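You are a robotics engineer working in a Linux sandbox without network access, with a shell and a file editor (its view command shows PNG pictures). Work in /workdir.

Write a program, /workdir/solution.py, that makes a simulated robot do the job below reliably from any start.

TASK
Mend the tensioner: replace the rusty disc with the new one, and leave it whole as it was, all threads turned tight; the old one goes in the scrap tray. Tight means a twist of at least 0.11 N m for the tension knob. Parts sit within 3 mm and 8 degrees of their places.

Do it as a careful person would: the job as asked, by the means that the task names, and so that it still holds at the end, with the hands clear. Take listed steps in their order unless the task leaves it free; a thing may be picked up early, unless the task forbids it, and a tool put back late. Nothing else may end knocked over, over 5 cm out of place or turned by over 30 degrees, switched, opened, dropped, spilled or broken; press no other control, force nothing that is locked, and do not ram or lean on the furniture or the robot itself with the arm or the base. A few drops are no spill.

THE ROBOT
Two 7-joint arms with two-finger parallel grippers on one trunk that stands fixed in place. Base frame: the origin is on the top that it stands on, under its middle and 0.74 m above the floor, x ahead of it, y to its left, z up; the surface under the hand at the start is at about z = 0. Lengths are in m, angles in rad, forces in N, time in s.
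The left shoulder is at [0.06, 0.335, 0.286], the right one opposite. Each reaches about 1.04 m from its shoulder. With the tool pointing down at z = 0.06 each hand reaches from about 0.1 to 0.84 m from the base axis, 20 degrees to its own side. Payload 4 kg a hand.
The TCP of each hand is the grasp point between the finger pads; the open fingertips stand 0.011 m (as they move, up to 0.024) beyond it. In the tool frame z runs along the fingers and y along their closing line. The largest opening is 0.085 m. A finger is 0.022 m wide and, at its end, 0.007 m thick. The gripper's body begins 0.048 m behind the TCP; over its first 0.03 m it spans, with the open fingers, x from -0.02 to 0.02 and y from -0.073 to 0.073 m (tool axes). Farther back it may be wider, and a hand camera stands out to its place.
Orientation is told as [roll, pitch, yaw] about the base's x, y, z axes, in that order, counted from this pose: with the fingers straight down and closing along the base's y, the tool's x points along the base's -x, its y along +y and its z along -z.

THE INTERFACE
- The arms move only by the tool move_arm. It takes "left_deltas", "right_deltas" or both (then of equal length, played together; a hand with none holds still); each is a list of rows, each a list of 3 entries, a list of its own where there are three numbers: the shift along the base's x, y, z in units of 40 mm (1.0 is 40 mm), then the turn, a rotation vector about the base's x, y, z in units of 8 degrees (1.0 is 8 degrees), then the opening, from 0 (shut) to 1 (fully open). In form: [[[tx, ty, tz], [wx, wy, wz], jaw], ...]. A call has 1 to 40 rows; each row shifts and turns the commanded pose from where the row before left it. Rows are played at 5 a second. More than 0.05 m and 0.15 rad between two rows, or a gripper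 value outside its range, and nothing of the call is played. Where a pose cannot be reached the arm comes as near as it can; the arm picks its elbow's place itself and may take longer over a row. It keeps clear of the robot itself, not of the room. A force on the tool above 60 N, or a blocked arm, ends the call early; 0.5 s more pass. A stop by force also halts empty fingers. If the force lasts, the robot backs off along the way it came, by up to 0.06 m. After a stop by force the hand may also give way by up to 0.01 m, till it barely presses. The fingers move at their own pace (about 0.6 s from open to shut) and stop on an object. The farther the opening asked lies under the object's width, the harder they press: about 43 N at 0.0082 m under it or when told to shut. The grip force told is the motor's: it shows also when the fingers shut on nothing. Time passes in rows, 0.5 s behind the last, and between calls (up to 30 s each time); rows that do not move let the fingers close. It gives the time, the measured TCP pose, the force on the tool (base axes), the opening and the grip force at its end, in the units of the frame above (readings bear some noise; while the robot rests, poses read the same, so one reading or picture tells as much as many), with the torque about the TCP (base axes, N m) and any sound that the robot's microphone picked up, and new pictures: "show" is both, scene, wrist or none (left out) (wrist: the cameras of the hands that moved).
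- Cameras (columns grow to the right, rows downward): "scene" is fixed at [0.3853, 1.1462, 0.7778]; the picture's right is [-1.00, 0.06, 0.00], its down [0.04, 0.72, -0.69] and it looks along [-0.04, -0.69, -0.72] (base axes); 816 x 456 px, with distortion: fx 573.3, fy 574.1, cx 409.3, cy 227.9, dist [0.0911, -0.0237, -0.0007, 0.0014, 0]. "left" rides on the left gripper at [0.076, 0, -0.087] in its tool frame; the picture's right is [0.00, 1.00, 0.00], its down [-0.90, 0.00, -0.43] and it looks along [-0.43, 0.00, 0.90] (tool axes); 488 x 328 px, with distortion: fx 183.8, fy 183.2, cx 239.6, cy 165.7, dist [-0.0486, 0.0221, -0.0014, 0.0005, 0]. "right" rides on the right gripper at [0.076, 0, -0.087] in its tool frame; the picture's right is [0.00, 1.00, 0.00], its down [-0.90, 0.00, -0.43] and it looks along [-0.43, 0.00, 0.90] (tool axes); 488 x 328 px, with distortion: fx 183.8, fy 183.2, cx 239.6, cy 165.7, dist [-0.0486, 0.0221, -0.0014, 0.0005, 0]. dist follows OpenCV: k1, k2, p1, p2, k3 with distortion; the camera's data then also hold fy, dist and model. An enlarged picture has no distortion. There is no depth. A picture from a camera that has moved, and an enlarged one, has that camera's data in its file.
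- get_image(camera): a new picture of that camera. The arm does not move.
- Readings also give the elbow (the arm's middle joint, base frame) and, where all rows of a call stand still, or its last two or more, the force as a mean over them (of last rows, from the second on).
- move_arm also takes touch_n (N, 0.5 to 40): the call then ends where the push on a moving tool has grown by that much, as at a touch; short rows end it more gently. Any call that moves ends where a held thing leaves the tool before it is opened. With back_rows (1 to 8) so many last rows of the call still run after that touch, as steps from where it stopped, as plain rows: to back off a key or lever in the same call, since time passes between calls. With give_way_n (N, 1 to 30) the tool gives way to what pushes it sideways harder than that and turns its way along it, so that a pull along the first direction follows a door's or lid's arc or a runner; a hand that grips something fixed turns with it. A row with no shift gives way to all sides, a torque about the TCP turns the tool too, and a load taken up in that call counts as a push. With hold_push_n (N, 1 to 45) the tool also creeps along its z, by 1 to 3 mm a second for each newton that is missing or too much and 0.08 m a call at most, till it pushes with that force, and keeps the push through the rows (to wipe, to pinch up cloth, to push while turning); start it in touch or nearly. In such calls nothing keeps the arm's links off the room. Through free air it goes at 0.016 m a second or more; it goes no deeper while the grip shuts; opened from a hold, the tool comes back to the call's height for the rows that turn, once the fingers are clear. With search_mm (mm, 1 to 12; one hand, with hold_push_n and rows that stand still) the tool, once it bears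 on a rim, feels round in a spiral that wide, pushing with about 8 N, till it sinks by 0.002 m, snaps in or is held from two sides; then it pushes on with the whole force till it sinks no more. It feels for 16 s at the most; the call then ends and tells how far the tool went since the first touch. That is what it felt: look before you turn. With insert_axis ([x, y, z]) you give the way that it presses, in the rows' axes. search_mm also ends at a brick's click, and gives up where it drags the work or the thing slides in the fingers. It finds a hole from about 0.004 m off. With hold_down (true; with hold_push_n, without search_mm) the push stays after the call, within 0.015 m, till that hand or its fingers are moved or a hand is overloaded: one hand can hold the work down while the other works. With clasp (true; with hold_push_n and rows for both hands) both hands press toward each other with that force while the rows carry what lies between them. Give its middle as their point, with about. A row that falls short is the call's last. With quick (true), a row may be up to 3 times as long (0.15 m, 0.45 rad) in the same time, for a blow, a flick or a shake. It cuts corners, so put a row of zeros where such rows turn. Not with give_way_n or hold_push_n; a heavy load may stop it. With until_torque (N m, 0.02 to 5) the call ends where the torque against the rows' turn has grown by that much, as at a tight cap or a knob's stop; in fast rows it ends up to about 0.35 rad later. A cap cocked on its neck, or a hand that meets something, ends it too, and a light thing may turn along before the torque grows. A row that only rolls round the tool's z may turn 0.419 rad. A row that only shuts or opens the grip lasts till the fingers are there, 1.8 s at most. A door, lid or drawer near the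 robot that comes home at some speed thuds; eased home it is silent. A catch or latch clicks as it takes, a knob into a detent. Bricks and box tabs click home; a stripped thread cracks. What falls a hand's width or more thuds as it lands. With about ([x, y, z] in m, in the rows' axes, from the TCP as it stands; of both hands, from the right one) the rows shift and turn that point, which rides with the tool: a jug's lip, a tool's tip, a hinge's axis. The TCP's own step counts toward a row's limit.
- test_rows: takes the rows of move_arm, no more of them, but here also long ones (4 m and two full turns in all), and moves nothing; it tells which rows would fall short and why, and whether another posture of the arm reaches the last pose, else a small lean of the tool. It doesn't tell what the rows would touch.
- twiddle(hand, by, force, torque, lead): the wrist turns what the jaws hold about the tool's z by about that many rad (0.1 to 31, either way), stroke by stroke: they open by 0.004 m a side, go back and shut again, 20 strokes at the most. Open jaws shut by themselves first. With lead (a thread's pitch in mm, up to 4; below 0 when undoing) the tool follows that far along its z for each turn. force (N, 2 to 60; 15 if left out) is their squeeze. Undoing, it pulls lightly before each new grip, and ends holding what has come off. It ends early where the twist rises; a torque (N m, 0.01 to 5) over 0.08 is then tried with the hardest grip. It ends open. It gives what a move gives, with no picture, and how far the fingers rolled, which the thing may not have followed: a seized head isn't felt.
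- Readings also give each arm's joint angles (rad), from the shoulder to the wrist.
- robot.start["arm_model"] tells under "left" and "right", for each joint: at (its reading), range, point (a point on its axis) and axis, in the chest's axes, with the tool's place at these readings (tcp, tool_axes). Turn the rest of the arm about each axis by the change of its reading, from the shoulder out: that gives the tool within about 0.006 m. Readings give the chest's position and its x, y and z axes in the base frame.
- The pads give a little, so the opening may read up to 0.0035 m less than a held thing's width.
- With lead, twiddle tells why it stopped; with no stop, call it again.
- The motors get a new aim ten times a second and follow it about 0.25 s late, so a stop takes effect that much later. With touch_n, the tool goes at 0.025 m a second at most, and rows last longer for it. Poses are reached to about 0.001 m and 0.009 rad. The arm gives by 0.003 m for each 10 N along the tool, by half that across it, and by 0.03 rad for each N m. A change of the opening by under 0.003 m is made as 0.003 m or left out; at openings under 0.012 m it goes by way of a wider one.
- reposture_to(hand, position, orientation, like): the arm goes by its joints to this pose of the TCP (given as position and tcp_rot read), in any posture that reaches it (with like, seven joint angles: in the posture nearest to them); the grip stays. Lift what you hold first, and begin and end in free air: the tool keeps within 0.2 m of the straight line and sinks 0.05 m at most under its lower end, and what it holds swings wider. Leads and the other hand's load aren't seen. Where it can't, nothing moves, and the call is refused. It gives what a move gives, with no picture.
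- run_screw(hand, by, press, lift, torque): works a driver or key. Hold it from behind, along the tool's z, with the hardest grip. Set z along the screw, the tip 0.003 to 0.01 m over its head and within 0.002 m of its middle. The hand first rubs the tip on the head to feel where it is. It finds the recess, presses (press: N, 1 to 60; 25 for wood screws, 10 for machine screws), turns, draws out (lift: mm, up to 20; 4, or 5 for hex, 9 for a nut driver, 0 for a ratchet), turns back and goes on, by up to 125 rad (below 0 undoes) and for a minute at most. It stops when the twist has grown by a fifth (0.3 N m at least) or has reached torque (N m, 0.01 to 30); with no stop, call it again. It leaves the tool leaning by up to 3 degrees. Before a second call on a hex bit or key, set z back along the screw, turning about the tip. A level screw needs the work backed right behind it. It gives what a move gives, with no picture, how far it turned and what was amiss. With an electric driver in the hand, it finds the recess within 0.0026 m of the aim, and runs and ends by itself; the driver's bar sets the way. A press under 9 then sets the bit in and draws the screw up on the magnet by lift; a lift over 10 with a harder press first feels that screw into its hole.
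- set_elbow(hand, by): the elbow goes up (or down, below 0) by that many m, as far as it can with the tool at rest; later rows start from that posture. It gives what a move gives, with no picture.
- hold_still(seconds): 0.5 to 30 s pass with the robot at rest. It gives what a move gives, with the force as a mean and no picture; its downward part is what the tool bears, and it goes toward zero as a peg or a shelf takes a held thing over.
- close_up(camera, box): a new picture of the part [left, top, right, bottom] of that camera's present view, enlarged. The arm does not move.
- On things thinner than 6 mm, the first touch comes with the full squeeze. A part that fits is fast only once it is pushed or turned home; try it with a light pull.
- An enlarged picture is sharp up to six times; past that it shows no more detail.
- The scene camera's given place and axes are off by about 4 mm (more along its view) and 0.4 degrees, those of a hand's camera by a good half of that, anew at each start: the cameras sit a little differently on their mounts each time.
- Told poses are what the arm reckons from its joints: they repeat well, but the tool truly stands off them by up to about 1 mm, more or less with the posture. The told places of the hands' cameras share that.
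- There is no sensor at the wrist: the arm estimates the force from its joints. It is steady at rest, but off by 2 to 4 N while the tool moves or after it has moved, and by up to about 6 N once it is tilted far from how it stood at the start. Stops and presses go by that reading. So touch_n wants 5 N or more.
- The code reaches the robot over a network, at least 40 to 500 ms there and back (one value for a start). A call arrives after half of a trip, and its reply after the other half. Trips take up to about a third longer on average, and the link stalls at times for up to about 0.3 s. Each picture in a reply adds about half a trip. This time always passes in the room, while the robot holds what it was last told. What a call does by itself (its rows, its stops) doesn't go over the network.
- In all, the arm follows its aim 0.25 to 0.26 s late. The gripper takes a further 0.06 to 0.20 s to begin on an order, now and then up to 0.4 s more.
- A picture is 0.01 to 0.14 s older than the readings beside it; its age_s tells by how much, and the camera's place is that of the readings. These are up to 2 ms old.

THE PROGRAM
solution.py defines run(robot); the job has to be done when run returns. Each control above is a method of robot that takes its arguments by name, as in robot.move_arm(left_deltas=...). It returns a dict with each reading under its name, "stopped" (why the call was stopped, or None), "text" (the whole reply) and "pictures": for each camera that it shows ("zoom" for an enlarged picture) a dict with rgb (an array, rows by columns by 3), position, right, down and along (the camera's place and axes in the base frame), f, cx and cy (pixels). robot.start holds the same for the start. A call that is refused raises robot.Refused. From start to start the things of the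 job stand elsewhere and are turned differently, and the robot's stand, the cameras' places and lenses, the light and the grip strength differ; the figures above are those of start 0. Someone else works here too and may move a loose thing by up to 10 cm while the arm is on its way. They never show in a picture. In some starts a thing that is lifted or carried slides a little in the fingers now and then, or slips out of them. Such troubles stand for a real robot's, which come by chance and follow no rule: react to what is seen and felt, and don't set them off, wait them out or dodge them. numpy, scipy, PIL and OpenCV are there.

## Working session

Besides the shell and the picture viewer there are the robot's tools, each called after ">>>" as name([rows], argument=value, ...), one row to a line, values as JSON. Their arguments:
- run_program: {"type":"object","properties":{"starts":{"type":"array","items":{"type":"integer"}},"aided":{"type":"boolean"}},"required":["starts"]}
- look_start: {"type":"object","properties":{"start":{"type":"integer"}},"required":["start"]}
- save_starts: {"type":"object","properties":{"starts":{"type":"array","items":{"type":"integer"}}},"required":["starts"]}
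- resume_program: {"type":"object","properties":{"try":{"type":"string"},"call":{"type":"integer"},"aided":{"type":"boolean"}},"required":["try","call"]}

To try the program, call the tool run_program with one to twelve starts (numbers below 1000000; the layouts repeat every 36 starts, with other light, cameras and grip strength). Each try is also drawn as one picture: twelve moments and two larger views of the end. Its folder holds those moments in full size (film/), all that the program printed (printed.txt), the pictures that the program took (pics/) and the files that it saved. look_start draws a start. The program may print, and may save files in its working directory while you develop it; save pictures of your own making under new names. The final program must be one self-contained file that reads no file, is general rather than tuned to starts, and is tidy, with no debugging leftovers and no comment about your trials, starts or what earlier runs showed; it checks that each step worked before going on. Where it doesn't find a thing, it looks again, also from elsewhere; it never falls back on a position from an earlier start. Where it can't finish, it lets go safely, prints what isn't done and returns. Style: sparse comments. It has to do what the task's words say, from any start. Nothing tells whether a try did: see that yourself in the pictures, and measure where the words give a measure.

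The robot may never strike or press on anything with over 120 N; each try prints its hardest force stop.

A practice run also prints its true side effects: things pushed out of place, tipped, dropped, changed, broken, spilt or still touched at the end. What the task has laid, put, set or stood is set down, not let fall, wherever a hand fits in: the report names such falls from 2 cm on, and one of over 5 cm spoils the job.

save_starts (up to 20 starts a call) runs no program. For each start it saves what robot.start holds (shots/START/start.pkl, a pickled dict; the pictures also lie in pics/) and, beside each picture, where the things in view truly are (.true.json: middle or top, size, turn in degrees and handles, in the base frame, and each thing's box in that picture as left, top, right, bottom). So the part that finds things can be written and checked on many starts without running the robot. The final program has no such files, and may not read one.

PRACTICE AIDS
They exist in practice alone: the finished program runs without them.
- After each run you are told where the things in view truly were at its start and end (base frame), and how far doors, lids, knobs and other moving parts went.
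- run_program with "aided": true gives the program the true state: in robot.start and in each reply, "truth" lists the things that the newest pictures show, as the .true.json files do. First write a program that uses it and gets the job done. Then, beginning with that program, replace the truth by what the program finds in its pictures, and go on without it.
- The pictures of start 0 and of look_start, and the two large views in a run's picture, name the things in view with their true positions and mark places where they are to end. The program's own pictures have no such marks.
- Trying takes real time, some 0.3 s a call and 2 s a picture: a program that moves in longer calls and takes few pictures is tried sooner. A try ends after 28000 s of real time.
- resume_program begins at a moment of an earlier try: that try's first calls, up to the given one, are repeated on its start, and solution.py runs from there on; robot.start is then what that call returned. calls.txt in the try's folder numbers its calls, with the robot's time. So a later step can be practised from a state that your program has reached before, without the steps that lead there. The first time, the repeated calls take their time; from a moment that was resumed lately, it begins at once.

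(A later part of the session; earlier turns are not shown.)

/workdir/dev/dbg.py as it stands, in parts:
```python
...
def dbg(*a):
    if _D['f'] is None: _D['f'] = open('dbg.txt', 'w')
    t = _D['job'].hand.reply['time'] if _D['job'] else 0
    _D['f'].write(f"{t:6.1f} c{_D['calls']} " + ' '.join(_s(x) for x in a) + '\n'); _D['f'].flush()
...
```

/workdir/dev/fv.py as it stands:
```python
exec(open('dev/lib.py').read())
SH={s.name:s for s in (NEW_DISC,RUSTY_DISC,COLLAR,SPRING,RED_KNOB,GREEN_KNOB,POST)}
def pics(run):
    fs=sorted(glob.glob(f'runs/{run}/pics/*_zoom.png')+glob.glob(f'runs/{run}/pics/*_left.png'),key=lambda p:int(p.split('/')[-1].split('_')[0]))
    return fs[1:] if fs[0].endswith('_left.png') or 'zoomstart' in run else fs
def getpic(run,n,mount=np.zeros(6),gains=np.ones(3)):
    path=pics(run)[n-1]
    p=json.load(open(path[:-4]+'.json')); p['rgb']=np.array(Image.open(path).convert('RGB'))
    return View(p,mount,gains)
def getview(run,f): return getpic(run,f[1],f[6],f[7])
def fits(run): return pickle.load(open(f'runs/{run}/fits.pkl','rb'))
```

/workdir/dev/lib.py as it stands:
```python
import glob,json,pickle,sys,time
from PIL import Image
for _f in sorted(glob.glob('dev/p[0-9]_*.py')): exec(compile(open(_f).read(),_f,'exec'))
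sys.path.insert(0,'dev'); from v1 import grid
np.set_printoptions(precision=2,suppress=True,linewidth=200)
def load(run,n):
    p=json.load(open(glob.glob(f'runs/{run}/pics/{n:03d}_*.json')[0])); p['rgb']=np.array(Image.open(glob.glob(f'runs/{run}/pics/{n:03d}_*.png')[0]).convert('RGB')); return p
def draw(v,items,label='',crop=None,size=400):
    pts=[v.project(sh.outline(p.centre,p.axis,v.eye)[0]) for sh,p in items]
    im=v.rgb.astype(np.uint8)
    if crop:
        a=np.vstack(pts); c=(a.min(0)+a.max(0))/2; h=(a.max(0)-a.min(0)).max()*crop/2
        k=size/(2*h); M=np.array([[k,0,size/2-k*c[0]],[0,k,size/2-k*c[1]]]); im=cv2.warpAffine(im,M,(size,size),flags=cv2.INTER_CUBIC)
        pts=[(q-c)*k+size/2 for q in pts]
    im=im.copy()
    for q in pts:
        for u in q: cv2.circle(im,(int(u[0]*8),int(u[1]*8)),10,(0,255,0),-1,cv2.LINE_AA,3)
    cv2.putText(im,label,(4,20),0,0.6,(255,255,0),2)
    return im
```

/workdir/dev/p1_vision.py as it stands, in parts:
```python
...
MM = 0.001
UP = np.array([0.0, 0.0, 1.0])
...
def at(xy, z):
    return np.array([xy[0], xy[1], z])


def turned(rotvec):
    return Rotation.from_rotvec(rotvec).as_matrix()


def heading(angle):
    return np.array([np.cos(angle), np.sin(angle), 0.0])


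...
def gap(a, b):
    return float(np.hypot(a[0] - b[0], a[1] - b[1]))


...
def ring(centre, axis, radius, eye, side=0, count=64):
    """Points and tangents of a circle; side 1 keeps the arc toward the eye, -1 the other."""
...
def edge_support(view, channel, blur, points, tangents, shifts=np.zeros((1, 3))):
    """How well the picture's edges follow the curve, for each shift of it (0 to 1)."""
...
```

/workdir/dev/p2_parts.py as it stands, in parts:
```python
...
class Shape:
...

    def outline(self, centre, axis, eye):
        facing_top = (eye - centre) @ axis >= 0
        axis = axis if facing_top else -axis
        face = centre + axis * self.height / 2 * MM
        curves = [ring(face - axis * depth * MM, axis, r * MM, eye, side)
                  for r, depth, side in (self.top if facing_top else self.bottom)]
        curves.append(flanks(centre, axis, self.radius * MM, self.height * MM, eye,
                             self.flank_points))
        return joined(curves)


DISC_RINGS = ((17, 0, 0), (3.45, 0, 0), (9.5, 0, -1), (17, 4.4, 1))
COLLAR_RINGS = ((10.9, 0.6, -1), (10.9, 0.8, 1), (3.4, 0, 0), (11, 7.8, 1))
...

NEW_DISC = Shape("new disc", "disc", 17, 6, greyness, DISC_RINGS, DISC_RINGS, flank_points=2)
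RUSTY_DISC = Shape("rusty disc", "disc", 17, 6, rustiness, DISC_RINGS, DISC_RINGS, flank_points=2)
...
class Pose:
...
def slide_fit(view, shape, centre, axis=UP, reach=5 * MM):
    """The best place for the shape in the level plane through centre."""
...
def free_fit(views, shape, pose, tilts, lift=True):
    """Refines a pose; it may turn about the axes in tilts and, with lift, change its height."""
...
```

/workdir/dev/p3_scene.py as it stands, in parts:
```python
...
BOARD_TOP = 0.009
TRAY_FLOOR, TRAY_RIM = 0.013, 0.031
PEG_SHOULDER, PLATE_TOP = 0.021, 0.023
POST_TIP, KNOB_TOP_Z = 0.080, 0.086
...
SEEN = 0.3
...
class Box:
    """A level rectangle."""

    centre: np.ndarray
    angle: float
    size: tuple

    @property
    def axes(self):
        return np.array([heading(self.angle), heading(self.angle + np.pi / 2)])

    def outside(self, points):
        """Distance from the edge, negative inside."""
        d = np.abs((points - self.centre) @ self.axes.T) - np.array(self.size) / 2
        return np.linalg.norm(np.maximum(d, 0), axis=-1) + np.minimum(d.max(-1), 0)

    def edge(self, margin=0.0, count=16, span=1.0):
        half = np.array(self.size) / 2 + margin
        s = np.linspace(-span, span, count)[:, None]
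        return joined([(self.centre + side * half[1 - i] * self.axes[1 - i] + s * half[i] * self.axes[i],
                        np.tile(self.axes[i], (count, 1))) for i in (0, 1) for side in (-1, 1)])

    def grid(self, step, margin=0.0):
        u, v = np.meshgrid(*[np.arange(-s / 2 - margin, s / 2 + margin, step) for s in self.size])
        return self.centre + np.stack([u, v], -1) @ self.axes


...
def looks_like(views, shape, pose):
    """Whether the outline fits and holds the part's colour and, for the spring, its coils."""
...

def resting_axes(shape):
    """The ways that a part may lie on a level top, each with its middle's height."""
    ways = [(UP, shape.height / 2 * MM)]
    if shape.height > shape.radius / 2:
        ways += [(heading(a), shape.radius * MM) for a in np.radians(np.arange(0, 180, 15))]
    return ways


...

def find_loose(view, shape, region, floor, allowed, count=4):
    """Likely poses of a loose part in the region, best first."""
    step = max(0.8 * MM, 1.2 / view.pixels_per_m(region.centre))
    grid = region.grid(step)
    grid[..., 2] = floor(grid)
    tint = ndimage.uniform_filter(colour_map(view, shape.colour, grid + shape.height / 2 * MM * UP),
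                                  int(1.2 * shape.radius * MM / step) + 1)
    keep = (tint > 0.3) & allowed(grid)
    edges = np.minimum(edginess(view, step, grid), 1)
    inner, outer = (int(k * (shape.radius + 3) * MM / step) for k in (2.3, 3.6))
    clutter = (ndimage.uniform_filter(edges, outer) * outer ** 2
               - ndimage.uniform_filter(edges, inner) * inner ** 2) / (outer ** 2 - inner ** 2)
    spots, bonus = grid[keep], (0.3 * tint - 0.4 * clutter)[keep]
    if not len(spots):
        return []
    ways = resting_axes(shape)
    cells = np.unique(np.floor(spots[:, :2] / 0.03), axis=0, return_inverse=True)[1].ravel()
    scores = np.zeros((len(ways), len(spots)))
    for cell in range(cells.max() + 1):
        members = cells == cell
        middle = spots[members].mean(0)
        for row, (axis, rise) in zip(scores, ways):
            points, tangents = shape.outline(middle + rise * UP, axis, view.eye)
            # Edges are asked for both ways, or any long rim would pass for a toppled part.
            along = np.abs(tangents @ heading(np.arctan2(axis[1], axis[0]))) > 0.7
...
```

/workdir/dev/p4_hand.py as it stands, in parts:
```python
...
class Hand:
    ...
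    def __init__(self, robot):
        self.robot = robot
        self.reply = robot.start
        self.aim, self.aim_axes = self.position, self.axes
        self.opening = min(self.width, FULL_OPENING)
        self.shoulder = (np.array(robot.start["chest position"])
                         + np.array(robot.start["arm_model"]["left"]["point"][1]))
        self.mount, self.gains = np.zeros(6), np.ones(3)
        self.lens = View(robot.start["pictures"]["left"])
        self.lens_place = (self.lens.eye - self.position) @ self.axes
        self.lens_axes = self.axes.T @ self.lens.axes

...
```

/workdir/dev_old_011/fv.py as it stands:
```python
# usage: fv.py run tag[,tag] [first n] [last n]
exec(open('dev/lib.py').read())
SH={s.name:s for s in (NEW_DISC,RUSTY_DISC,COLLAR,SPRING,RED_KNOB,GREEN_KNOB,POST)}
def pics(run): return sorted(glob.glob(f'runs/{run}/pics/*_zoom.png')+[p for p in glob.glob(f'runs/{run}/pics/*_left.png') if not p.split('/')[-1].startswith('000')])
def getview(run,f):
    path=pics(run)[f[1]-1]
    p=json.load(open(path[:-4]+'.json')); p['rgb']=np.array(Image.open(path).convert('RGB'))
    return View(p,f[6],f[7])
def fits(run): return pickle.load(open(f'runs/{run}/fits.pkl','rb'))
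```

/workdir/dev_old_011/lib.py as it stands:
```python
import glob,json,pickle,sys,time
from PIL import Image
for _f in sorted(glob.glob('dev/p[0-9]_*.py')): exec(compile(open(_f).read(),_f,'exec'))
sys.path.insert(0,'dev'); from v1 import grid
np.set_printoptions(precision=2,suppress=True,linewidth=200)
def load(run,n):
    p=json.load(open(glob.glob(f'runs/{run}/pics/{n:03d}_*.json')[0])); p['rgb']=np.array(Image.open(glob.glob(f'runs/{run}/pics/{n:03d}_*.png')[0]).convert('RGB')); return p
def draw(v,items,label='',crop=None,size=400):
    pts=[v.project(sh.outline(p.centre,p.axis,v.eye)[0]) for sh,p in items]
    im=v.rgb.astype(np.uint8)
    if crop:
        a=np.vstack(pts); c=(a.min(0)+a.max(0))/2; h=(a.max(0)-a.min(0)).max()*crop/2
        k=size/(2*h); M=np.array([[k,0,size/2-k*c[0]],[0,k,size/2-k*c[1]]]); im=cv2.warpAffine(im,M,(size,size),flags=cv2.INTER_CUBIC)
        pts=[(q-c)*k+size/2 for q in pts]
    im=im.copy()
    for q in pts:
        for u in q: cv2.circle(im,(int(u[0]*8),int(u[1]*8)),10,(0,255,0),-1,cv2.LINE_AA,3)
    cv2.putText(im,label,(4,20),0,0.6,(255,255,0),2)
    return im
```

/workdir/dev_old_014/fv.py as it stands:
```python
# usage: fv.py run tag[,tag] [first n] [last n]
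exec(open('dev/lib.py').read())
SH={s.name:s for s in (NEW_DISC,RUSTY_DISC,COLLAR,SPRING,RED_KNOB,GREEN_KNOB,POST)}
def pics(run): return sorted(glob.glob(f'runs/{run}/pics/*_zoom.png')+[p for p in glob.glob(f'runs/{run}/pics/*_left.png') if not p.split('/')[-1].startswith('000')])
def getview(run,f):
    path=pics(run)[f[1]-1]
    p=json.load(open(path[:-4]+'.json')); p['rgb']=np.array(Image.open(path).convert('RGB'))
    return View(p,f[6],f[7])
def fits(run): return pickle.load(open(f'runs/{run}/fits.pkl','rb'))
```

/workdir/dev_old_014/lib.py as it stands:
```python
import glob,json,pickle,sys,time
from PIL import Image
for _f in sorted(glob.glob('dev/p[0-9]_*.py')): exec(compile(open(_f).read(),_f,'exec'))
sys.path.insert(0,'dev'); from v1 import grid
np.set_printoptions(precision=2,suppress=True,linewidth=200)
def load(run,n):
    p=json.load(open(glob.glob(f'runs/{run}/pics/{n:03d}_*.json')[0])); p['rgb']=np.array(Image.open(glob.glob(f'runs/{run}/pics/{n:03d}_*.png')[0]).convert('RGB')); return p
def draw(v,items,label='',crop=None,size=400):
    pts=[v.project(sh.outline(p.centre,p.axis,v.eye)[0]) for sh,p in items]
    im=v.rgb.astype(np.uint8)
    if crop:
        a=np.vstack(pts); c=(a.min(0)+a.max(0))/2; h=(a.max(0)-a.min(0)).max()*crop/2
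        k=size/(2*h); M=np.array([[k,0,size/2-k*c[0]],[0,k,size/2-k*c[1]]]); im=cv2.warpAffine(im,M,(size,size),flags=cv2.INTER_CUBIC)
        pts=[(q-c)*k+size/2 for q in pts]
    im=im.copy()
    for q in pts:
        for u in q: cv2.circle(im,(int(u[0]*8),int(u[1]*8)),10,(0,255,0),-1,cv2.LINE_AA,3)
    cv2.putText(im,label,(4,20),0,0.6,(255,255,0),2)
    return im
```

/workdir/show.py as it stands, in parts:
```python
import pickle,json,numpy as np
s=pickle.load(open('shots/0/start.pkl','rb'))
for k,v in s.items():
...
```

```bash
cd /workdir && show(){ awk -v a=$2 -v b=$3 '{c=substr($2,2)+0; if(c>=a&&c<=b)print}' runs/025_start$1/dbg.txt | sed -E 's/^ *[0-9.]+ //; s/ F \(/ F(/; s/stopped in row.*/STOP/' | cut -c1-${4:-150}; }; echo == 4; show 4 180 202; echo == 8; show 8 262 280; echo == 6; show 6 186 203
```

```text
== 4
c180 LANDED new disc (0.448 0.684 0.012) tilt 180 from post 56
c180 #43 post post [[411.7 641.   75. ] ax[0. 0. 1.] s0.41]  [[411.7 641.1  38.3] ax[0. 0. 1.] s0.54]
c180 #43 seated new disc [[412.6 640.3  44. ] ax[0. 0. 1.] s0.14] E[-35.4 -43.7  32. ] tilt180 1
c181    mv [512.1 686.6 127.7] err [ 0.3  0.5 -0.3] yaw -0.63 lean 0 w 54.7 F(0.3 0.8 0.7) j7 -1.5   
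c184    mv [443.8 736.3 127.9] err [ 0.7  0.1 -0.1] yaw -0.63 lean 0 w 54.7 F(-0.5 0.3 1.8) j7 -1.34   
c186 resting [[470.3 728.7  24. ] ax[0. 0. 1.] s0.09] leaning [[469.3 729.1  25.6] ax[0.06 0.06 1.  ] s0.09]
c186 colour (0.0135 0.0496)
c186 #44 inspect new disc [[470.3 728.7  24. ] ax[0. 0. 1.] s0.09] E[22.3 44.7 12. ] tilt180 False
c186 #45 inspect new disc [[470.3 728.7  24. ] ax[0. 0. 1.] s0.09] E[22.3 44.7 12. ] tilt180
c186 colour (0.0135 0.0496)
c187    mv [492.  700.8 148.1] err [ 0.4 -0.1  0.1] yaw -0.63 lean 0 w 54.7 F(0 0.1 0.1) j7 -1.47   
c189 guesses 46 new disc ([[448.1 684.6  12. ] ax[0. 0. 1.] s0.48] [[394.6 675.   26. ] ax[0. 0. 1.] s0.16] [[433.  646.1  26. ] ax[0. 0. 1.] s0.20] [
c190    mv [492.2 652.3 128.4] err [-0.4  0.1  0.4] yaw -0.63 lean 0 w 54.7 F(0.6 -1 0.6) j7 -1.5   
c193    mv [423.9 702.1 128.3] err [ 0.1 -0.1  0.3] yaw -0.63 lean 0 w 54.7 F(0.4 0 1) j7 -1.33   
c195 resting [[447.7 684.6  12. ] ax[0. 0. 1.] s0.42] leaning [[447.6 684.6  11.8] ax[ 0.07 -0.04  1.  ] s0.45]
c195 colour (0.746 0.806)
c195 #47 inspect new disc [[447.7 684.6  12. ] ax[0. 0. 1.] s0.42] E[-0.3  0.6  0. ] tilt180 True
c195 #48 inspect new disc [[447.7 684.6  12. ] ax[0. 0. 1.] s0.42] E[-0.3  0.6  0. ] tilt180
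c195 colour (0.746 0.806)
c196    mv [447.8 684.3 127.8] err [ 0.1 -0.3 -0.2] yaw 0.77 lean 0 w 45.6 F(0.2 0.3 0.1) j7 -2.59   
c197    mv [448.1 684.1  44.8] err [ 0.4 -0.4 -0.5] yaw 0.77 lean 0 w 45.6 F(-0.6 -0.5 1.2) j7 -2.52 {'touch_n': 10}  
c199 #49 near new disc [[447.4 684.   12. ] ax[0. 0. 1.] s0.33] E[-0.6 -0.   0. ] tilt180
c200    mv [447.6 683.2  42.2] err [ 0.2 -0.8 -0.9] yaw 0.77 lean 0 w 45.6 F(0.1 -0.4 1) j7 -2.51   
c201    mv [447.7 684.2  38.6] err [0.2 0.5 5.3] yaw 0.77 lean 0 w 45.6 F(-0.5 0.5 3.9) j7 -2.51 {'touch_n': 8} STOP
c202    mv [447.8 683.9  38.5] err [0.2 0.  5.2] yaw 0.77 lean 0 w 45.6 F(0.4 0.7 1.2) j7 -2.51 {'touch_n': 8} STOP
c202 TROUBLE putting on the new disc the fingers did not get down around it
== 8
c262    mv [446.1 583.3 128. ] err [-0.   0.2  0. ] yaw -0.72 lean 0 w 55.3 F(2.4 0 2) j7 -1.43   
c264 resting [[456.7 569.1  20. ] ax[0.92 0.39 0.  ] s0.21] leaning [[454.9 571.9  12.2] ax[ 0.62  0.78 -0.04] s0.25]
c264 colour (0.000747 0.00993)
c264 #62 inspect collar [[456.7 569.1  20. ] ax[0.92 0.39 0.  ] s0.21] E[11.7  7.1  7. ] tilt0 False
c264 #63 inspect collar [[456.7 569.1  20. ] ax[0.92 0.39 0.  ] s0.21] E[11.7  7.1  7. ] tilt0
c264 colour (0.000747 0.00993)
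c265    mv [491.  543.5 148.4] err [-0.3 -0.1  0.4] yaw -0.72 lean 0 w 55.3 F(1.1 0 0.7) j7 -1.58   
c267 guesses 64 collar ([[444.4 561.7  13. ] ax[0. 0. 1.] s0.63])
c268    mv [486.  525.2 128.2] err [ 0.2 -0.3  0.2] yaw -0.72 lean 0 w 55.3 F(0.4 -0.6 0.6) j7 -1.59   
c271    mv [421.9 582.  128.1] err [0.  0.5 0.1] yaw -0.72 lean 0 w 55.3 F(-0.3 -0.5 1.2) j7 -1.4   
c273 resting [[444.4 561.7  13. ] ax[0. 0. 1.] s0.61] leaning [[444.5 561.5  12.6] ax[-0.01  0.04  1.  ] s0.62]
c273 colour (0.619 0.742)
c273 #65 inspect collar [[444.4 561.7  13. ] ax[0. 0. 1.] s0.61] E[-0.6 -0.3  0. ] tilt0 True
c273 #66 inspect collar [[444.4 561.7  13. ] ax[0. 0. 1.] s0.61] E[-0.6 -0.3  0. ] tilt0
c273 colour (0.619 0.742)
c274    mv [445.  561.5 128.1] err [ 0.6 -0.2  0.1] yaw -0.89 lean 0 w 34.0 F(2.4 0 0) j7 -1.33   
c275    mv [444.3 561.5  47.4] err [-0.3 -0.1 -0.8] yaw -0.89 lean 0 w 34.0 F(-0.4 0.5 -0.5) j7 -1.24 {'touch_n': 10}  
c277 #67 near collar [[444.7 561.7  13. ] ax[0. 0. 1.] s0.63] E[-0.3 -0.3  0. ] tilt0
c278    mv [444.7 561.7  45.6] err [-0.   0.  -0.4] yaw -0.89 lean 0 w 34.0 F(0.6 0.1 -0.1) j7 -1.24   
c279    mv [444.7 562.3  39.6] err [-0.   0.6  5.4] yaw -0.89 lean 0 w 34.0 F(0.4 0.7 2.1) j7 -1.23 {'touch_n': 8} STOP
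c280    mv [445.1 562.2  39.6] err [0.4 0.3 5.4] yaw -0.89 lean 0 w 34.0 F(1.1 0.7 1.1) j7 -1.23 {'touch_n': 8} STOP
c280 TROUBLE putting on the collar the fingers did not get down around it
== 6
c187 guesses 53 rusty disc ([[401.2 434.2  26. ] ax[0. 0. 1.] s0.47])
c188    mv [438.9 393.7 127.2] err [ 0.4 -0.1 -0.8] yaw -0.83 lean 0 w 55.1 F(-1.8 0.2 1.7) j7 -1.67   
c191    mv [381.  456.6 128.5] err [0.1 0.3 0.5] yaw -0.83 lean 0 w 55.1 F(0.2 -0.2 1.8) j7 -1.46   
c193 resting [[401.2 434.5  26. ] ax[0. 0. 1.] s0.39] leaning [[401.  434.7  28.4] ax[-0.01  0.    1.  ] s0.50]
c193 colour (0.681 0.849)
c193 #54 inspect rusty disc [[401.2 434.5  26. ] ax[0. 0. 1.] s0.39] E[ 0.2 -0.5 -2. ] tilt0 True
c193 #55 inspect rusty disc [[401.2 434.5  26. ] ax[0. 0. 1.] s0.39] E[ 0.2 -0.5 -2. ] tilt0
c193 colour (0.681 0.849)
c194    mv [438.8 393.6 127.7] err [ 0.4 -0.5 -0.3] yaw -0.83 lean 0 w 55.1 F(0 1.4 0.3) j7 -1.66   
c197    mv [380.7 456.5 127.7] err [-0.2 -0.1 -0.3] yaw -0.83 lean 0 w 55.1 F(0.9 -1.5 0.4) j7 -1.45   
c199 resting [[401.2 434.6  26. ] ax[0. 0. 1.] s0.39] leaning [[401.  434.8  28.5] ax[-0.02  0.    1.  ] s0.50]
c199 colour (0.684 0.853)
c199 #56 inspect rusty disc [[401.2 434.6  26. ] ax[0. 0. 1.] s0.39] E[ 0.2 -0.4 -2. ] tilt0 True
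c199 #57 inspect rusty disc [[401.2 434.6  26. ] ax[0. 0. 1.] s0.39] E[ 0.2 -0.4 -2. ] tilt0
c199 colour (0.684 0.853)
c200    mv [402.  434.7 128.4] err [0.8 0.1 0.4] yaw 0.05 lean 0 w 46.4 F(0.2 0.8 0.9) j7 -2.23   
c201    mv [401.4 434.8  59.4] err [-0.   0.2  0.1] yaw 0.05 lean 0 w 45.9 F(-0.1 -0.3 2.2) j7 -2.06 {'touch_n': 10}  
c203 #58 near rusty disc [[402.3 435.4  26. ] ax[0. 0. 1.] s0.15] E[ 1.3  0.4 -2. ] tilt0
c203 TROUBLE scrapping the rusty disc it is no longer there
```

```bash
cd /workdir && cat > /tmp/t.py <<'EOF'
exec(open('dev/fv.py').read())
import re
def last_fits(run,c0,c1):
    ns=[]
    for l in open(f'runs/{run}/dbg.txt'):
        m=re.match(r'\s*[\d.]+ c(\d+) #(\d+) (inspect|near)',l)
        if m and c0<=int(m[1])<=c1: ns.append(int(m[2]))
    return [f for f in fits(run) if f[1] in ns and f[0] in('inspect','near')]
ims=[]
for run,c0,c1 in [('025_start4',180,202),('025_start8',262,280),('025_start6',186,203),('025_start2',160,175),('025_start7',173,190)]:
    for f in last_fits(run,c0,c1)[:3]:
        v=getview(run,f); p=Pose(f[3],f[4],f[5])
        im=draw(v,[(SH[f[2]],p)],f'{run[-1]} #{f[1]} {f[0]} {p.score:.2f}')
        ims.append(cv2.resize(im,(390,262)))
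while len(ims)%3: ims.append(ims[0]*0)
Image.fromarray(np.vstack([np.hstack(ims[i:i+3]) for i in range(0,len(ims),3)])).save('pics/a.png')
EOF
python3 /tmp/t.py
```

```text
(no output)
```

View /workdir/pics/a.png

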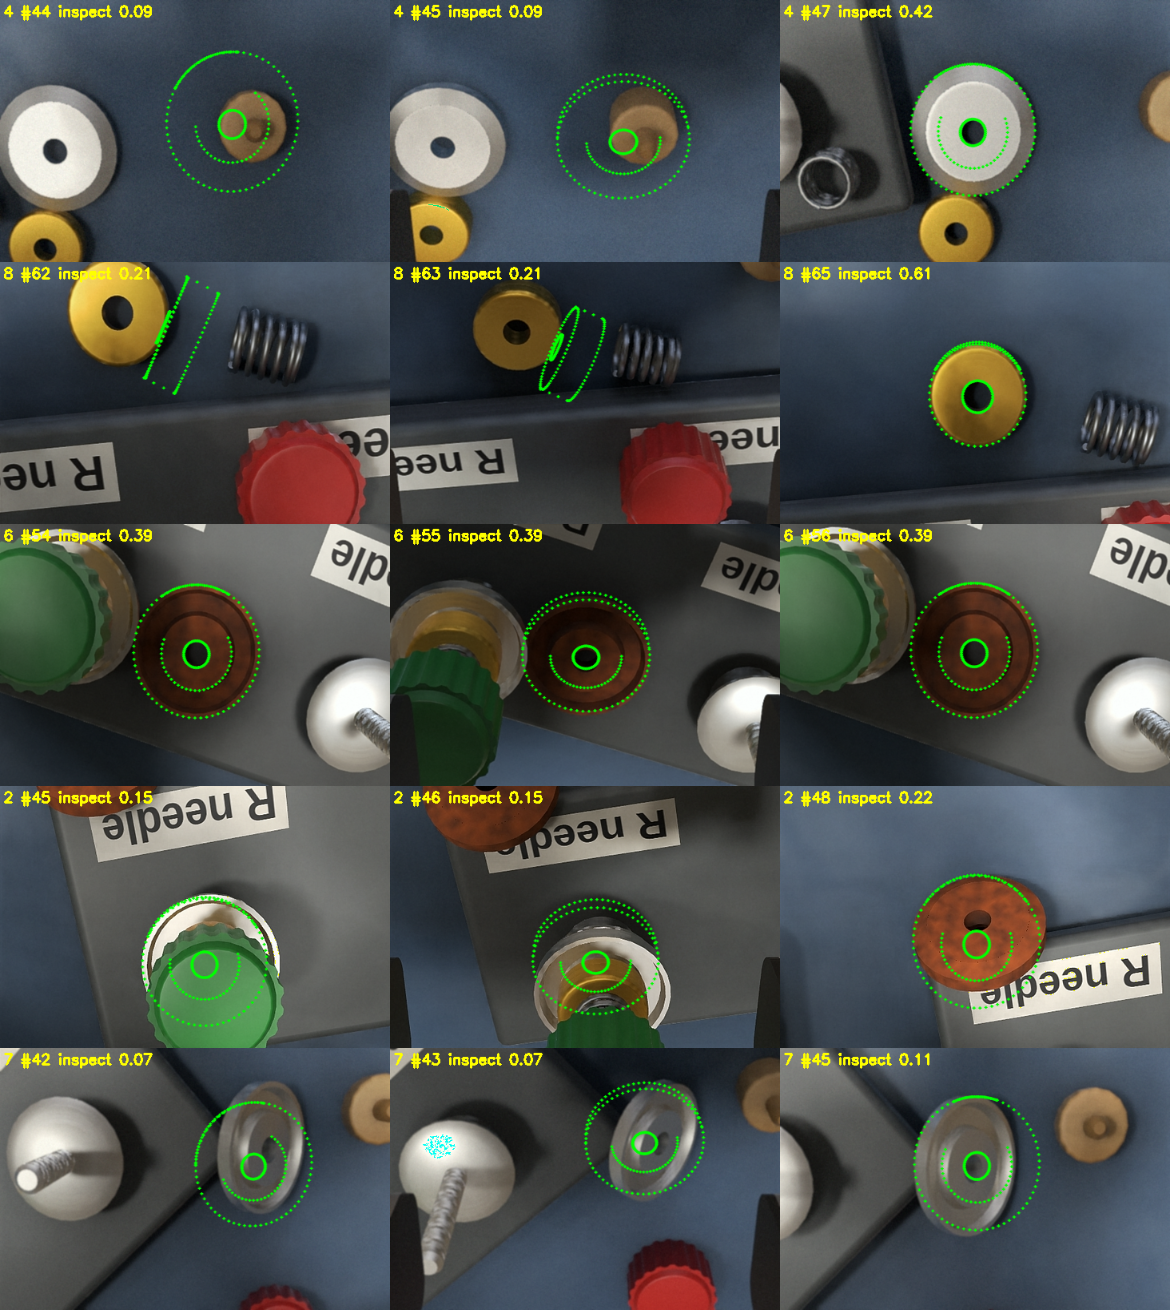

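```bash
cd /workdir && python3 - <<'EOF'
import glob,re
for f in sorted(glob.glob('runs/01[1-4]_*/dbg.txt')):
    L=open(f).read().split('\n')
    for i,l in enumerate(L):
        if 'TROUBLE' in l and 'slipped' in l:
            g=max(j for j in range(i) if ' near ' in L[j] or 'come off' in L[j])
            m=L[i-2]
            nxt=[x for x in L[i:i+40] if ('inspect' in x and 'True' in x) or ('seated' in x and float(re.search(r' s([-\d.]+)\]',x)[1])>0.3)][:1]
            print(f[5:-8],l.split('TROUBLE ')[1][:24],'dt %.1f'%(float(m.split()[0])-float(L[g].split()[0])),re.search(r'mv (\[.*?\])',m)[1],'|',re.sub(r'.*#\d+ ','',nxt[0])[:75] if nxt else None)
EOF
```

```text
012_start1 taking off the collar it dt 1.8 [455.  548.6  98.5] | seated collar [[454.4 548.2  51. ] ax[0. 0. 1.] s0.45] E[ 0.4 -0.8  0. ] ti
012_start5 taking off the spring it dt 12.9 [377.9 507.6  51.5] | seated collar [[349. 595.  51.] ax[0. 0. 1.] s0.43] E[-0.  0.  0.] tilt0 0.
013_start12 putting on the new disc  dt 2.7 [464.7 705.5 111.5] | inspect new disc [[465.  705.8  24. ] ax[0. 0. 1.] s0.54] E[ 0.  -0.2  0. ]
013_start16 tightening the knob it s dt 4.8 [509.7 651.7 128.1] | inspect red knob [[510.3 653.1  17. ] ax[0. 0. 1.] s0.44] E[ 0.3 -0.9  0. ]
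013_start5 taking off the knob it s dt 12.8 [418.4 558.1  63.3] | inspect red knob [[408.4 552.7  17. ] ax[0. 0. 1.] s0.43] E[ 0.4 -0.3  0. ]
013_start5 putting on the collar it dt 2.4 [379.3 496.4  49.4] | inspect collar [[379.1 496.3  13. ] ax[0. 0. 1.] s0.63] E[0.1 0.3 0. ] tilt
014_start20 taking off the spring it dt 10.4 [389.1 557.8  66.7] | inspect spring [[389.5 558.1  16.7] ax[0. 0. 1.] s0.49]  True
014_start20 scrapping the rusty disc dt 2.5 [473.6 515.2  98. ] | seated rusty disc [[473.1 515.6  44. ] ax[0. 0. 1.] s0.36]  0.682
014_start20 scrapping the rusty disc dt 1.9 [472.7 515.8  85.4] | seated rusty disc [[472.9 515.   44. ] ax[0. 0. 1.] s0.37]  0.669
014_start51 tightening the knob it s dt 3.4 [527.3 568.6 128.4] | inspect red knob [[528.4 567.6  17. ] ax[0. 0. 1.] s0.44]  True
```

```bash
cd /workdir && cat > /tmp/t.py <<'EOF'
exec(open('dev/fv.py').read())
s=pickle.load(open('shots/0/start.pkl','rb')); P=np.array(s['arm_model']['left']['point']); A=np.array(s['arm_model']['left']['axis'])
print(np.round(P,3)); print(np.round(A,2)); print(s['arm_model']['left']['tcp'], np.linalg.norm(P[3]-P[1]), np.linalg.norm(P[5]-P[3]), np.linalg.norm(np.array(s['arm_model']['left']['tcp'])-P[5]))
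data=[]
for run in sorted(glob.glob('runs/025_*')):
    run=run[5:]
    for f in fits(run):
        if 'disc' in f[2] and f[0] in('inspect','near') and f[10]:
            T=[t for t in f[10] if t['name']==('disc' if f[2]=='new disc' else f[2]) and 'centre' in t and gap(t['centre'],f[3])<0.003 and t['tilt']==180]
            if T and f[5]>0.3: data.append((getview(run,f),at(f[3],T[0]['centre'][2])))
print(len(data))
for side in (0,1,-1):
  for depth in (0,1.6,6):
    rs=np.arange(2.5,18,0.2)
    sc=[np.mean([edge_support(v,shades,0.2*MM,*ring(c+(3-depth)*MM*UP,UP,r*MM,v.eye,side))[0] for v,c in data]) for r in rs]
    print(side,depth,[(round(rs[i],1),round(sc[i],2)) for i in range(1,len(rs)-1) if sc[i]>max(sc[i-1],sc[i+1],0.12)])
f=[f for f in fits('025_start6') if f[1]==58][0]
ims=[draw(getview('025_start6',f),[(RUSTY_DISC,Pose(f[3],f[4]))],'58')]+[v.rgb.clip(0,255).astype(np.uint8) for v,c in data[::max(1,len(data)//5)][:5]]
ims=[cv2.resize(i,(390,262)) for i in ims]
Image.fromarray(np.vstack([np.hstack(ims[i:i+3]) for i in range(0,6,3)])).save('pics/a.png')
EOF
python3 /tmp/t.py
```

```text
[[ 0.06  0.33 -0.13]
 [ 0.06  0.34  0.  ]
 [ 0.09  0.34  0.21]
 [ 0.13  0.34  0.41]
 [ 0.31  0.43  0.39]
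 [ 0.41  0.48  0.37]
 [ 0.41  0.48  0.2 ]]
[[ 0.    0.   -1.  ]
 [-0.01  1.    0.  ]
 [ 0.16  0.    0.99]
 [-0.46  0.89  0.07]
 [ 0.87  0.47 -0.14]
 [-0.47  0.88  0.  ]
 [-0.    0.   -1.  ]]
[0.4062, 0.478, 0.0613] 0.4208160880955005 0.31450267089485906 0.30950042003202516
38
0 0 [(np.float64(3.3), np.float64(0.55)), (np.float64(12.9), np.float64(0.22)), (np.float64(16.7), np.float64(0.34))]
0 1.6 [(np.float64(3.1), np.float64(0.37)), (np.float64(13.1), np.float64(0.14)), (np.float64(16.9), np.float64(0.51))]
0 6 [(np.float64(3.3), np.float64(0.22)), (np.float64(17.1), np.float64(0.33))]
1 0 [(np.float64(3.3), np.float64(0.59)), (np.float64(12.9), np.float64(0.19)), (np.float64(17.3), np.float64(0.4))]
1 1.6 [(np.float64(2.9), np.float64(0.44)), (np.float64(12.1), np.float64(0.12)), (np.float64(12.7), np.float64(0.14)), (np.float64(17.1), np.float64(0.49))]
1 6 [(np.float64(2.9), np.float64(0.21)), (np.float64(15.5), np.float64(0.16)), (np.float64(16.9), np.float64(0.47))]
-1 0 [(np.float64(3.5), np.float64(0.52)), (np.float64(13.1), np.float64(0.23)), (np.float64(16.5), np.float64(0.4))]
-1 1.6 [(np.float64(3.7), np.float64(0.4)), (np.float64(13.3), np.float64(0.17)), (np.float64(16.9), np.float64(0.54))]
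-1 6 [(np.float64(3.7), np.float64(0.31)), (np.float64(17.5), np.float64(0.3))]
```

View /workdir/pics/a.png

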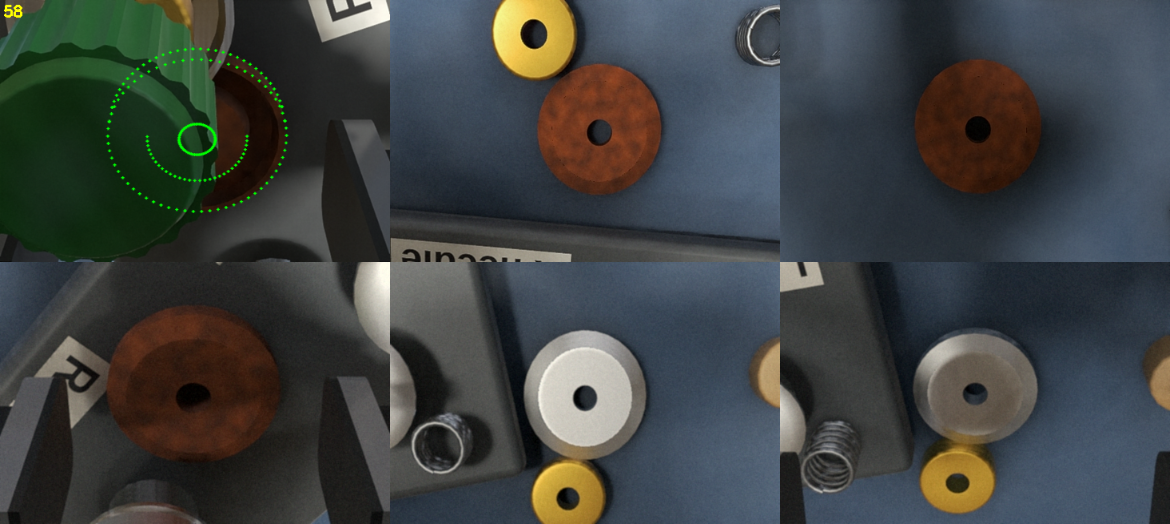

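```bash
cd /workdir && python3 - <<'EOF'
def rep(a,b):
    global t
    assert t.count(a)==1,(t.count(a),a)
    t=t.replace(a,b)
def between(a,b,new):
    global t
    i=t.index(a); j=t.index(b,i); t=t[:i]+new+t[j:]

p='dev/p2_parts.py'; t=open(p).read()
rep('''    def outline(self, centre, axis, eye):''','''    @property
    def width(self):
        """Between the jaws, in m; they sink into the knob's flutes."""
        return 2 * (self.radius - 0.4 * (self.kind == "knob")) * MM

    def extent(self, axis):
        """How far the part reaches under its middle, in m."""
        upright = min(abs(axis[2]), 1.0)
        return (self.height / 2 * upright + self.radius * np.sqrt(1 - upright ** 2)) * MM

    def outline(self, centre, axis, eye):''')
rep("DISC_RINGS = ((17, 0, 0), (3.45, 0, 0), (9.5, 0, -1), (17, 4.4, 1))","DISC_TOP = ((17, 0, 0), (3.45, 0, 0), (9.5, 0, -1), (17, 4.4, 1))\nDISC_BOTTOM = ((17, 1.6, -1), (3.45, 0, 0), (13, 0, 0), (17, 6, 1))")
t=t.replace("DISC_RINGS, DISC_RINGS","DISC_TOP, DISC_BOTTOM")
open(p,'w').write(t)

p='dev/p3_scene.py'; t=open(p).read()
rep("PEG_SHOULDER, PLATE_TOP = 0.021, 0.023","PEG_SHOULDER, PLATE_TOP = 0.021, 0.025")
between("def resting_axes(","def find_loose(",'''def tilted(degrees, count):
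    """Axes that lean this far, all round."""
    return [turned(np.radians(degrees) * heading(a)) @ UP for a in np.arange(count) * 2 * np.pi / count]


def resting_axes(shape):
    return [UP, -UP] if shape.kind == "disc" else [UP] + tilted(90, 24)[:12]


def resting_fit(views, shape, guess, levels):
    """The pose of a part that rests on one of these levels or leans on something."""
    def support(pose):
        return np.mean([edge_support(v, shape.channel, 0.5 * MM,
                                     *shape.outline(pose.centre, pose.axis, v.eye)) for v in views])

    def likeliest(axes):
        return sorted((slide_fit(views[0], shape, at(guess, level + shape.extent(axis)), axis, 12 * MM)
                       for level in levels for axis in axes), key=support)[-3:]

    resting = max((free_fit(views, shape, pose, [UP] if abs(pose.axis[2]) < 0.5 else [], lift=False)
                   for pose in likeliest(resting_axes(shape))), key=lambda p: p.score)
    starts = [resting]
    if resting.score < 1.3 * SEEN:
        starts += likeliest([axis for tilt in (25, 50, 130, 155) for axis in tilted(tilt, 12)])
    leaning = max((free_fit(views, shape, pose, np.linalg.svd(pose.axis[None])[2][1:])
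                   for pose in starts), key=lambda p: p.score)
    dbg('resting', resting, 'leaning', leaning)  # DBG
    leans = (abs(leaning.axis @ resting.axis) < np.cos(np.radians(6))
             and leaning.centre[2] > min(levels) + shape.extent(leaning.axis) - 3 * MM)
    return leaning if leans and leaning.score > resting.score + 0.05 else resting


''')
rep("    ways = resting_axes(shape)\n","    axes = resting_axes(shape) + tilted(50, 8) * (shape.kind == \"disc\")\n    ways = [(axis, shape.extent(axis)) for axis in axes]\n")
open(p,'w').write(t)
EOF
cat > /tmp/t.py <<'EOF'
exec(open('dev/fv.py').read())
np.set_printoptions(precision=2,suppress=True)
log=[]
def dbg(*a): log.append(a)
names = {'new disc': 'disc', 'collar': 'pressure collar', 'spring': 'tension spring', 'red knob': 'tension knob', 'green knob': 'tension knob', 'rusty disc': 'rusty disc'}
seen=set()
for run in sys.argv[1:]:
    run=run[5:]
    F=[f for f in fits(run) if f[0]=='inspect']
    for a,b in zip(F[::2],F[1::2]):
        if 'disc' not in a[2] or not a[10]: continue
        T=[t for t in a[10] if t['name']==names[a[2]] and 'centre' in t and gap(t['centre'],a[3])<0.012]
        if not T: continue
        key=(run,a[2],tuple(T[0]['centre']),tuple(np.round(a[8]*300)))
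        if key in seen: continue
        seen.add(key)
        z=T[0]['centre'][2]; tilt=T[0]['tilt']; sh=SH[a[2]]
        levels={z-0.003} if tilt in(0,180) else {BOARD_TOP,PLATE_TOP}
        vs=[getview(run,a),getview(run,b)]; t0=time.time()
        p=resting_fit(vs,sh,a[3],levels)
        sc=[free_fit(vs,sh,slide_fit(vs[0],sh,p.centre,s*p.axis,2*MM),[],lift=False).score for s in (1,-1)]
        print(run[4:],a[1],a[2],'true',tilt,'fit %.0f'%np.degrees(p.tilt),'E',np.round((p.centre-T[0]['centre'])*1000,1),'s %.2f other %.2f'%(p.score,sc[1]),looks_like(vs,sh,p),'%.1fs'%(time.time()-t0))
EOF
python3 /tmp/t.py runs/025_* runs/013_*
```

```text
start0 32 rusty disc true 180 fit 0 E [ 1.1 -0.9  0. ] s 0.41 other 0.41 True 0.7s
start0 41 new disc true 0 fit 0 E [ 0.4 -1.2  0. ] s 0.56 other 0.36 True 0.7s
start0 46 new disc true 0 fit 0 E [ 1.1 -1.4  0. ] s 0.56 other 0.37 True 0.7s
start1 35 rusty disc true 180 fit 0 E [-0.3 -0.3  0. ] s 0.43 other 0.42 True 0.6s
start1 44 new disc true 11 fit 10 E [ 0.  -0.7 -0.7] s 0.53 other 0.33 True 5.3s
start1 52 new disc true 0 fit 0 E [ 0.2 -0.4  0. ] s 0.54 other 0.37 True 0.8s
start2 48 rusty disc true 131 fit 130 E [0.  0.4 0.3] s 0.44 other 0.36 True 5.5s
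start2 54 rusty disc true 131 fit 130 E [-0.1  0.2  0.2] s 0.45 other 0.37 True 5.3s
start2 66 rusty disc true 131 fit 130 E [ 0.1 -0.1 -0.4] s 0.43 other 0.35 True 5.1s
start2 69 rusty disc true 131 fit 130 E [0.  0.3 0.4] s 0.43 other 0.35 True 5.1s
start2 78 rusty disc true 131 fit 130 E [0.1 0.3 0.4] s 0.43 other 0.36 True 5.3s
start2 85 rusty disc true 131 fit 131 E [-0.1  0.3 -0. ] s 0.44 other 0.36 True 5.4s
start2 103 rusty disc true 131 fit 130 E [0.  0.2 0.2] s 0.44 other 0.35 True 5.0s
start3 36 new disc true 0 fit 0 E [-0.3 -0.   0. ] s 0.56 other 0.36 True 0.7s
start3 44 new disc true 0 fit 0 E [0.3 0.4 0. ] s 0.56 other 0.38 True 0.7s
start4 30 rusty disc true 180 fit 180 E [0.4 0.7 0. ] s 0.41 other 0.40 True 0.7s
start4 32 rusty disc true 180 fit 0 E [0.3 0.7 0. ] s 0.40 other 0.39 True 0.7s
start4 39 new disc true 0 fit 0 E [-0.1  0.5  0. ] s 0.54 other 0.35 True 0.8s
start4 47 new disc true 180 fit 180 E [-0.2  0.5  0. ] s 0.50 other 0.42 True 0.8s
start4 55 new disc true 180 fit 180 E [-0.1  0.3  0. ] s 0.51 other 0.43 True 0.7s
start6 54 rusty disc true 0 fit 0 E [ 0.  -0.4  0. ] s 0.49 other 0.35 True 0.7s
start6 56 rusty disc true 0 fit 0 E [ 0.1 -0.3  0. ] s 0.49 other 0.35 True 0.7s
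start6 74 rusty disc true 0 fit 0 E [ 0.2 -0.2  0. ] s 0.48 other 0.34 True 0.7s
start7 37 new disc true 0 fit 0 E [-0.1  0.6  0. ] s 0.54 other 0.37 True 0.8s
start7 42 new disc true 47 fit 48 E [-0.6  0.8  0.6] s 0.37 other 0.21 True 5.4s
start7 45 new disc true 47 fit 48 E [-0.4  0.7  0.2] s 0.38 other 0.20 True 5.7s
start7 54 new disc true 47 fit 48 E [-0.4  0.6  0. ] s 0.39 other 0.20 True 5.8s
start7 63 new disc true 47 fit 48 E [-0.5  0.6  0.2] s 0.38 other 0.20 True 5.5s
start7 78 new disc true 47 fit 48 E [-0.4  0.7 -0.2] s 0.39 other 0.20 True 5.4s
start7 111 new disc true 47 fit 48 E [-0.3  0.6 -0.1] s 0.39 other 0.21 True 5.4s
start7 137 new disc true 47 fit 48 E [-0.3  0.7  0. ] s 0.40 other 0.22 True 5.6s
start8 33 rusty disc true 180 fit 180 E [-0.9  0.7  0. ] s 0.39 other 0.37 True 0.8s
start8 42 new disc true 0 fit 0 E [-0.7  0.5  0. ] s 0.55 other 0.36 True 0.8s
start8 50 new disc true 180 fit 180 E [-0.4  0.8  0. ] s 0.49 other 0.41 True 0.7s
start12 25 new disc true 0 fit 0 E [ 0.3 -0.2  0. ] s 0.53 other 0.35 True 0.8s
start13 25 new disc true 0 fit 0 E [-0.9  0.7  0. ] s 0.53 other 0.35 True 0.7s
start14 25 new disc true 0 fit 0 E [0.3 0.3 0. ] s 0.55 other 0.36 True 0.7s
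start16 25 new disc true 0 fit 0 E [ 0.6 -0.6  0. ] s 0.54 other 0.36 True 0.7s
start17 25 new disc true 0 fit 0 E [-0.4  0.3  0. ] s 0.58 other 0.38 True 0.8s
start18 25 new disc true 0 fit 0 E [0.1 0.3 0. ] s 0.56 other 0.37 True 0.8s
start19 25 new disc true 0 fit 0 E [-0.6 -0.4  0. ] s 0.56 other 0.36 True 0.8s
start5 28 new disc true 0 fit 0 E [-0.2  0.3  0. ] s 0.55 other 0.37 True 0.8s
```

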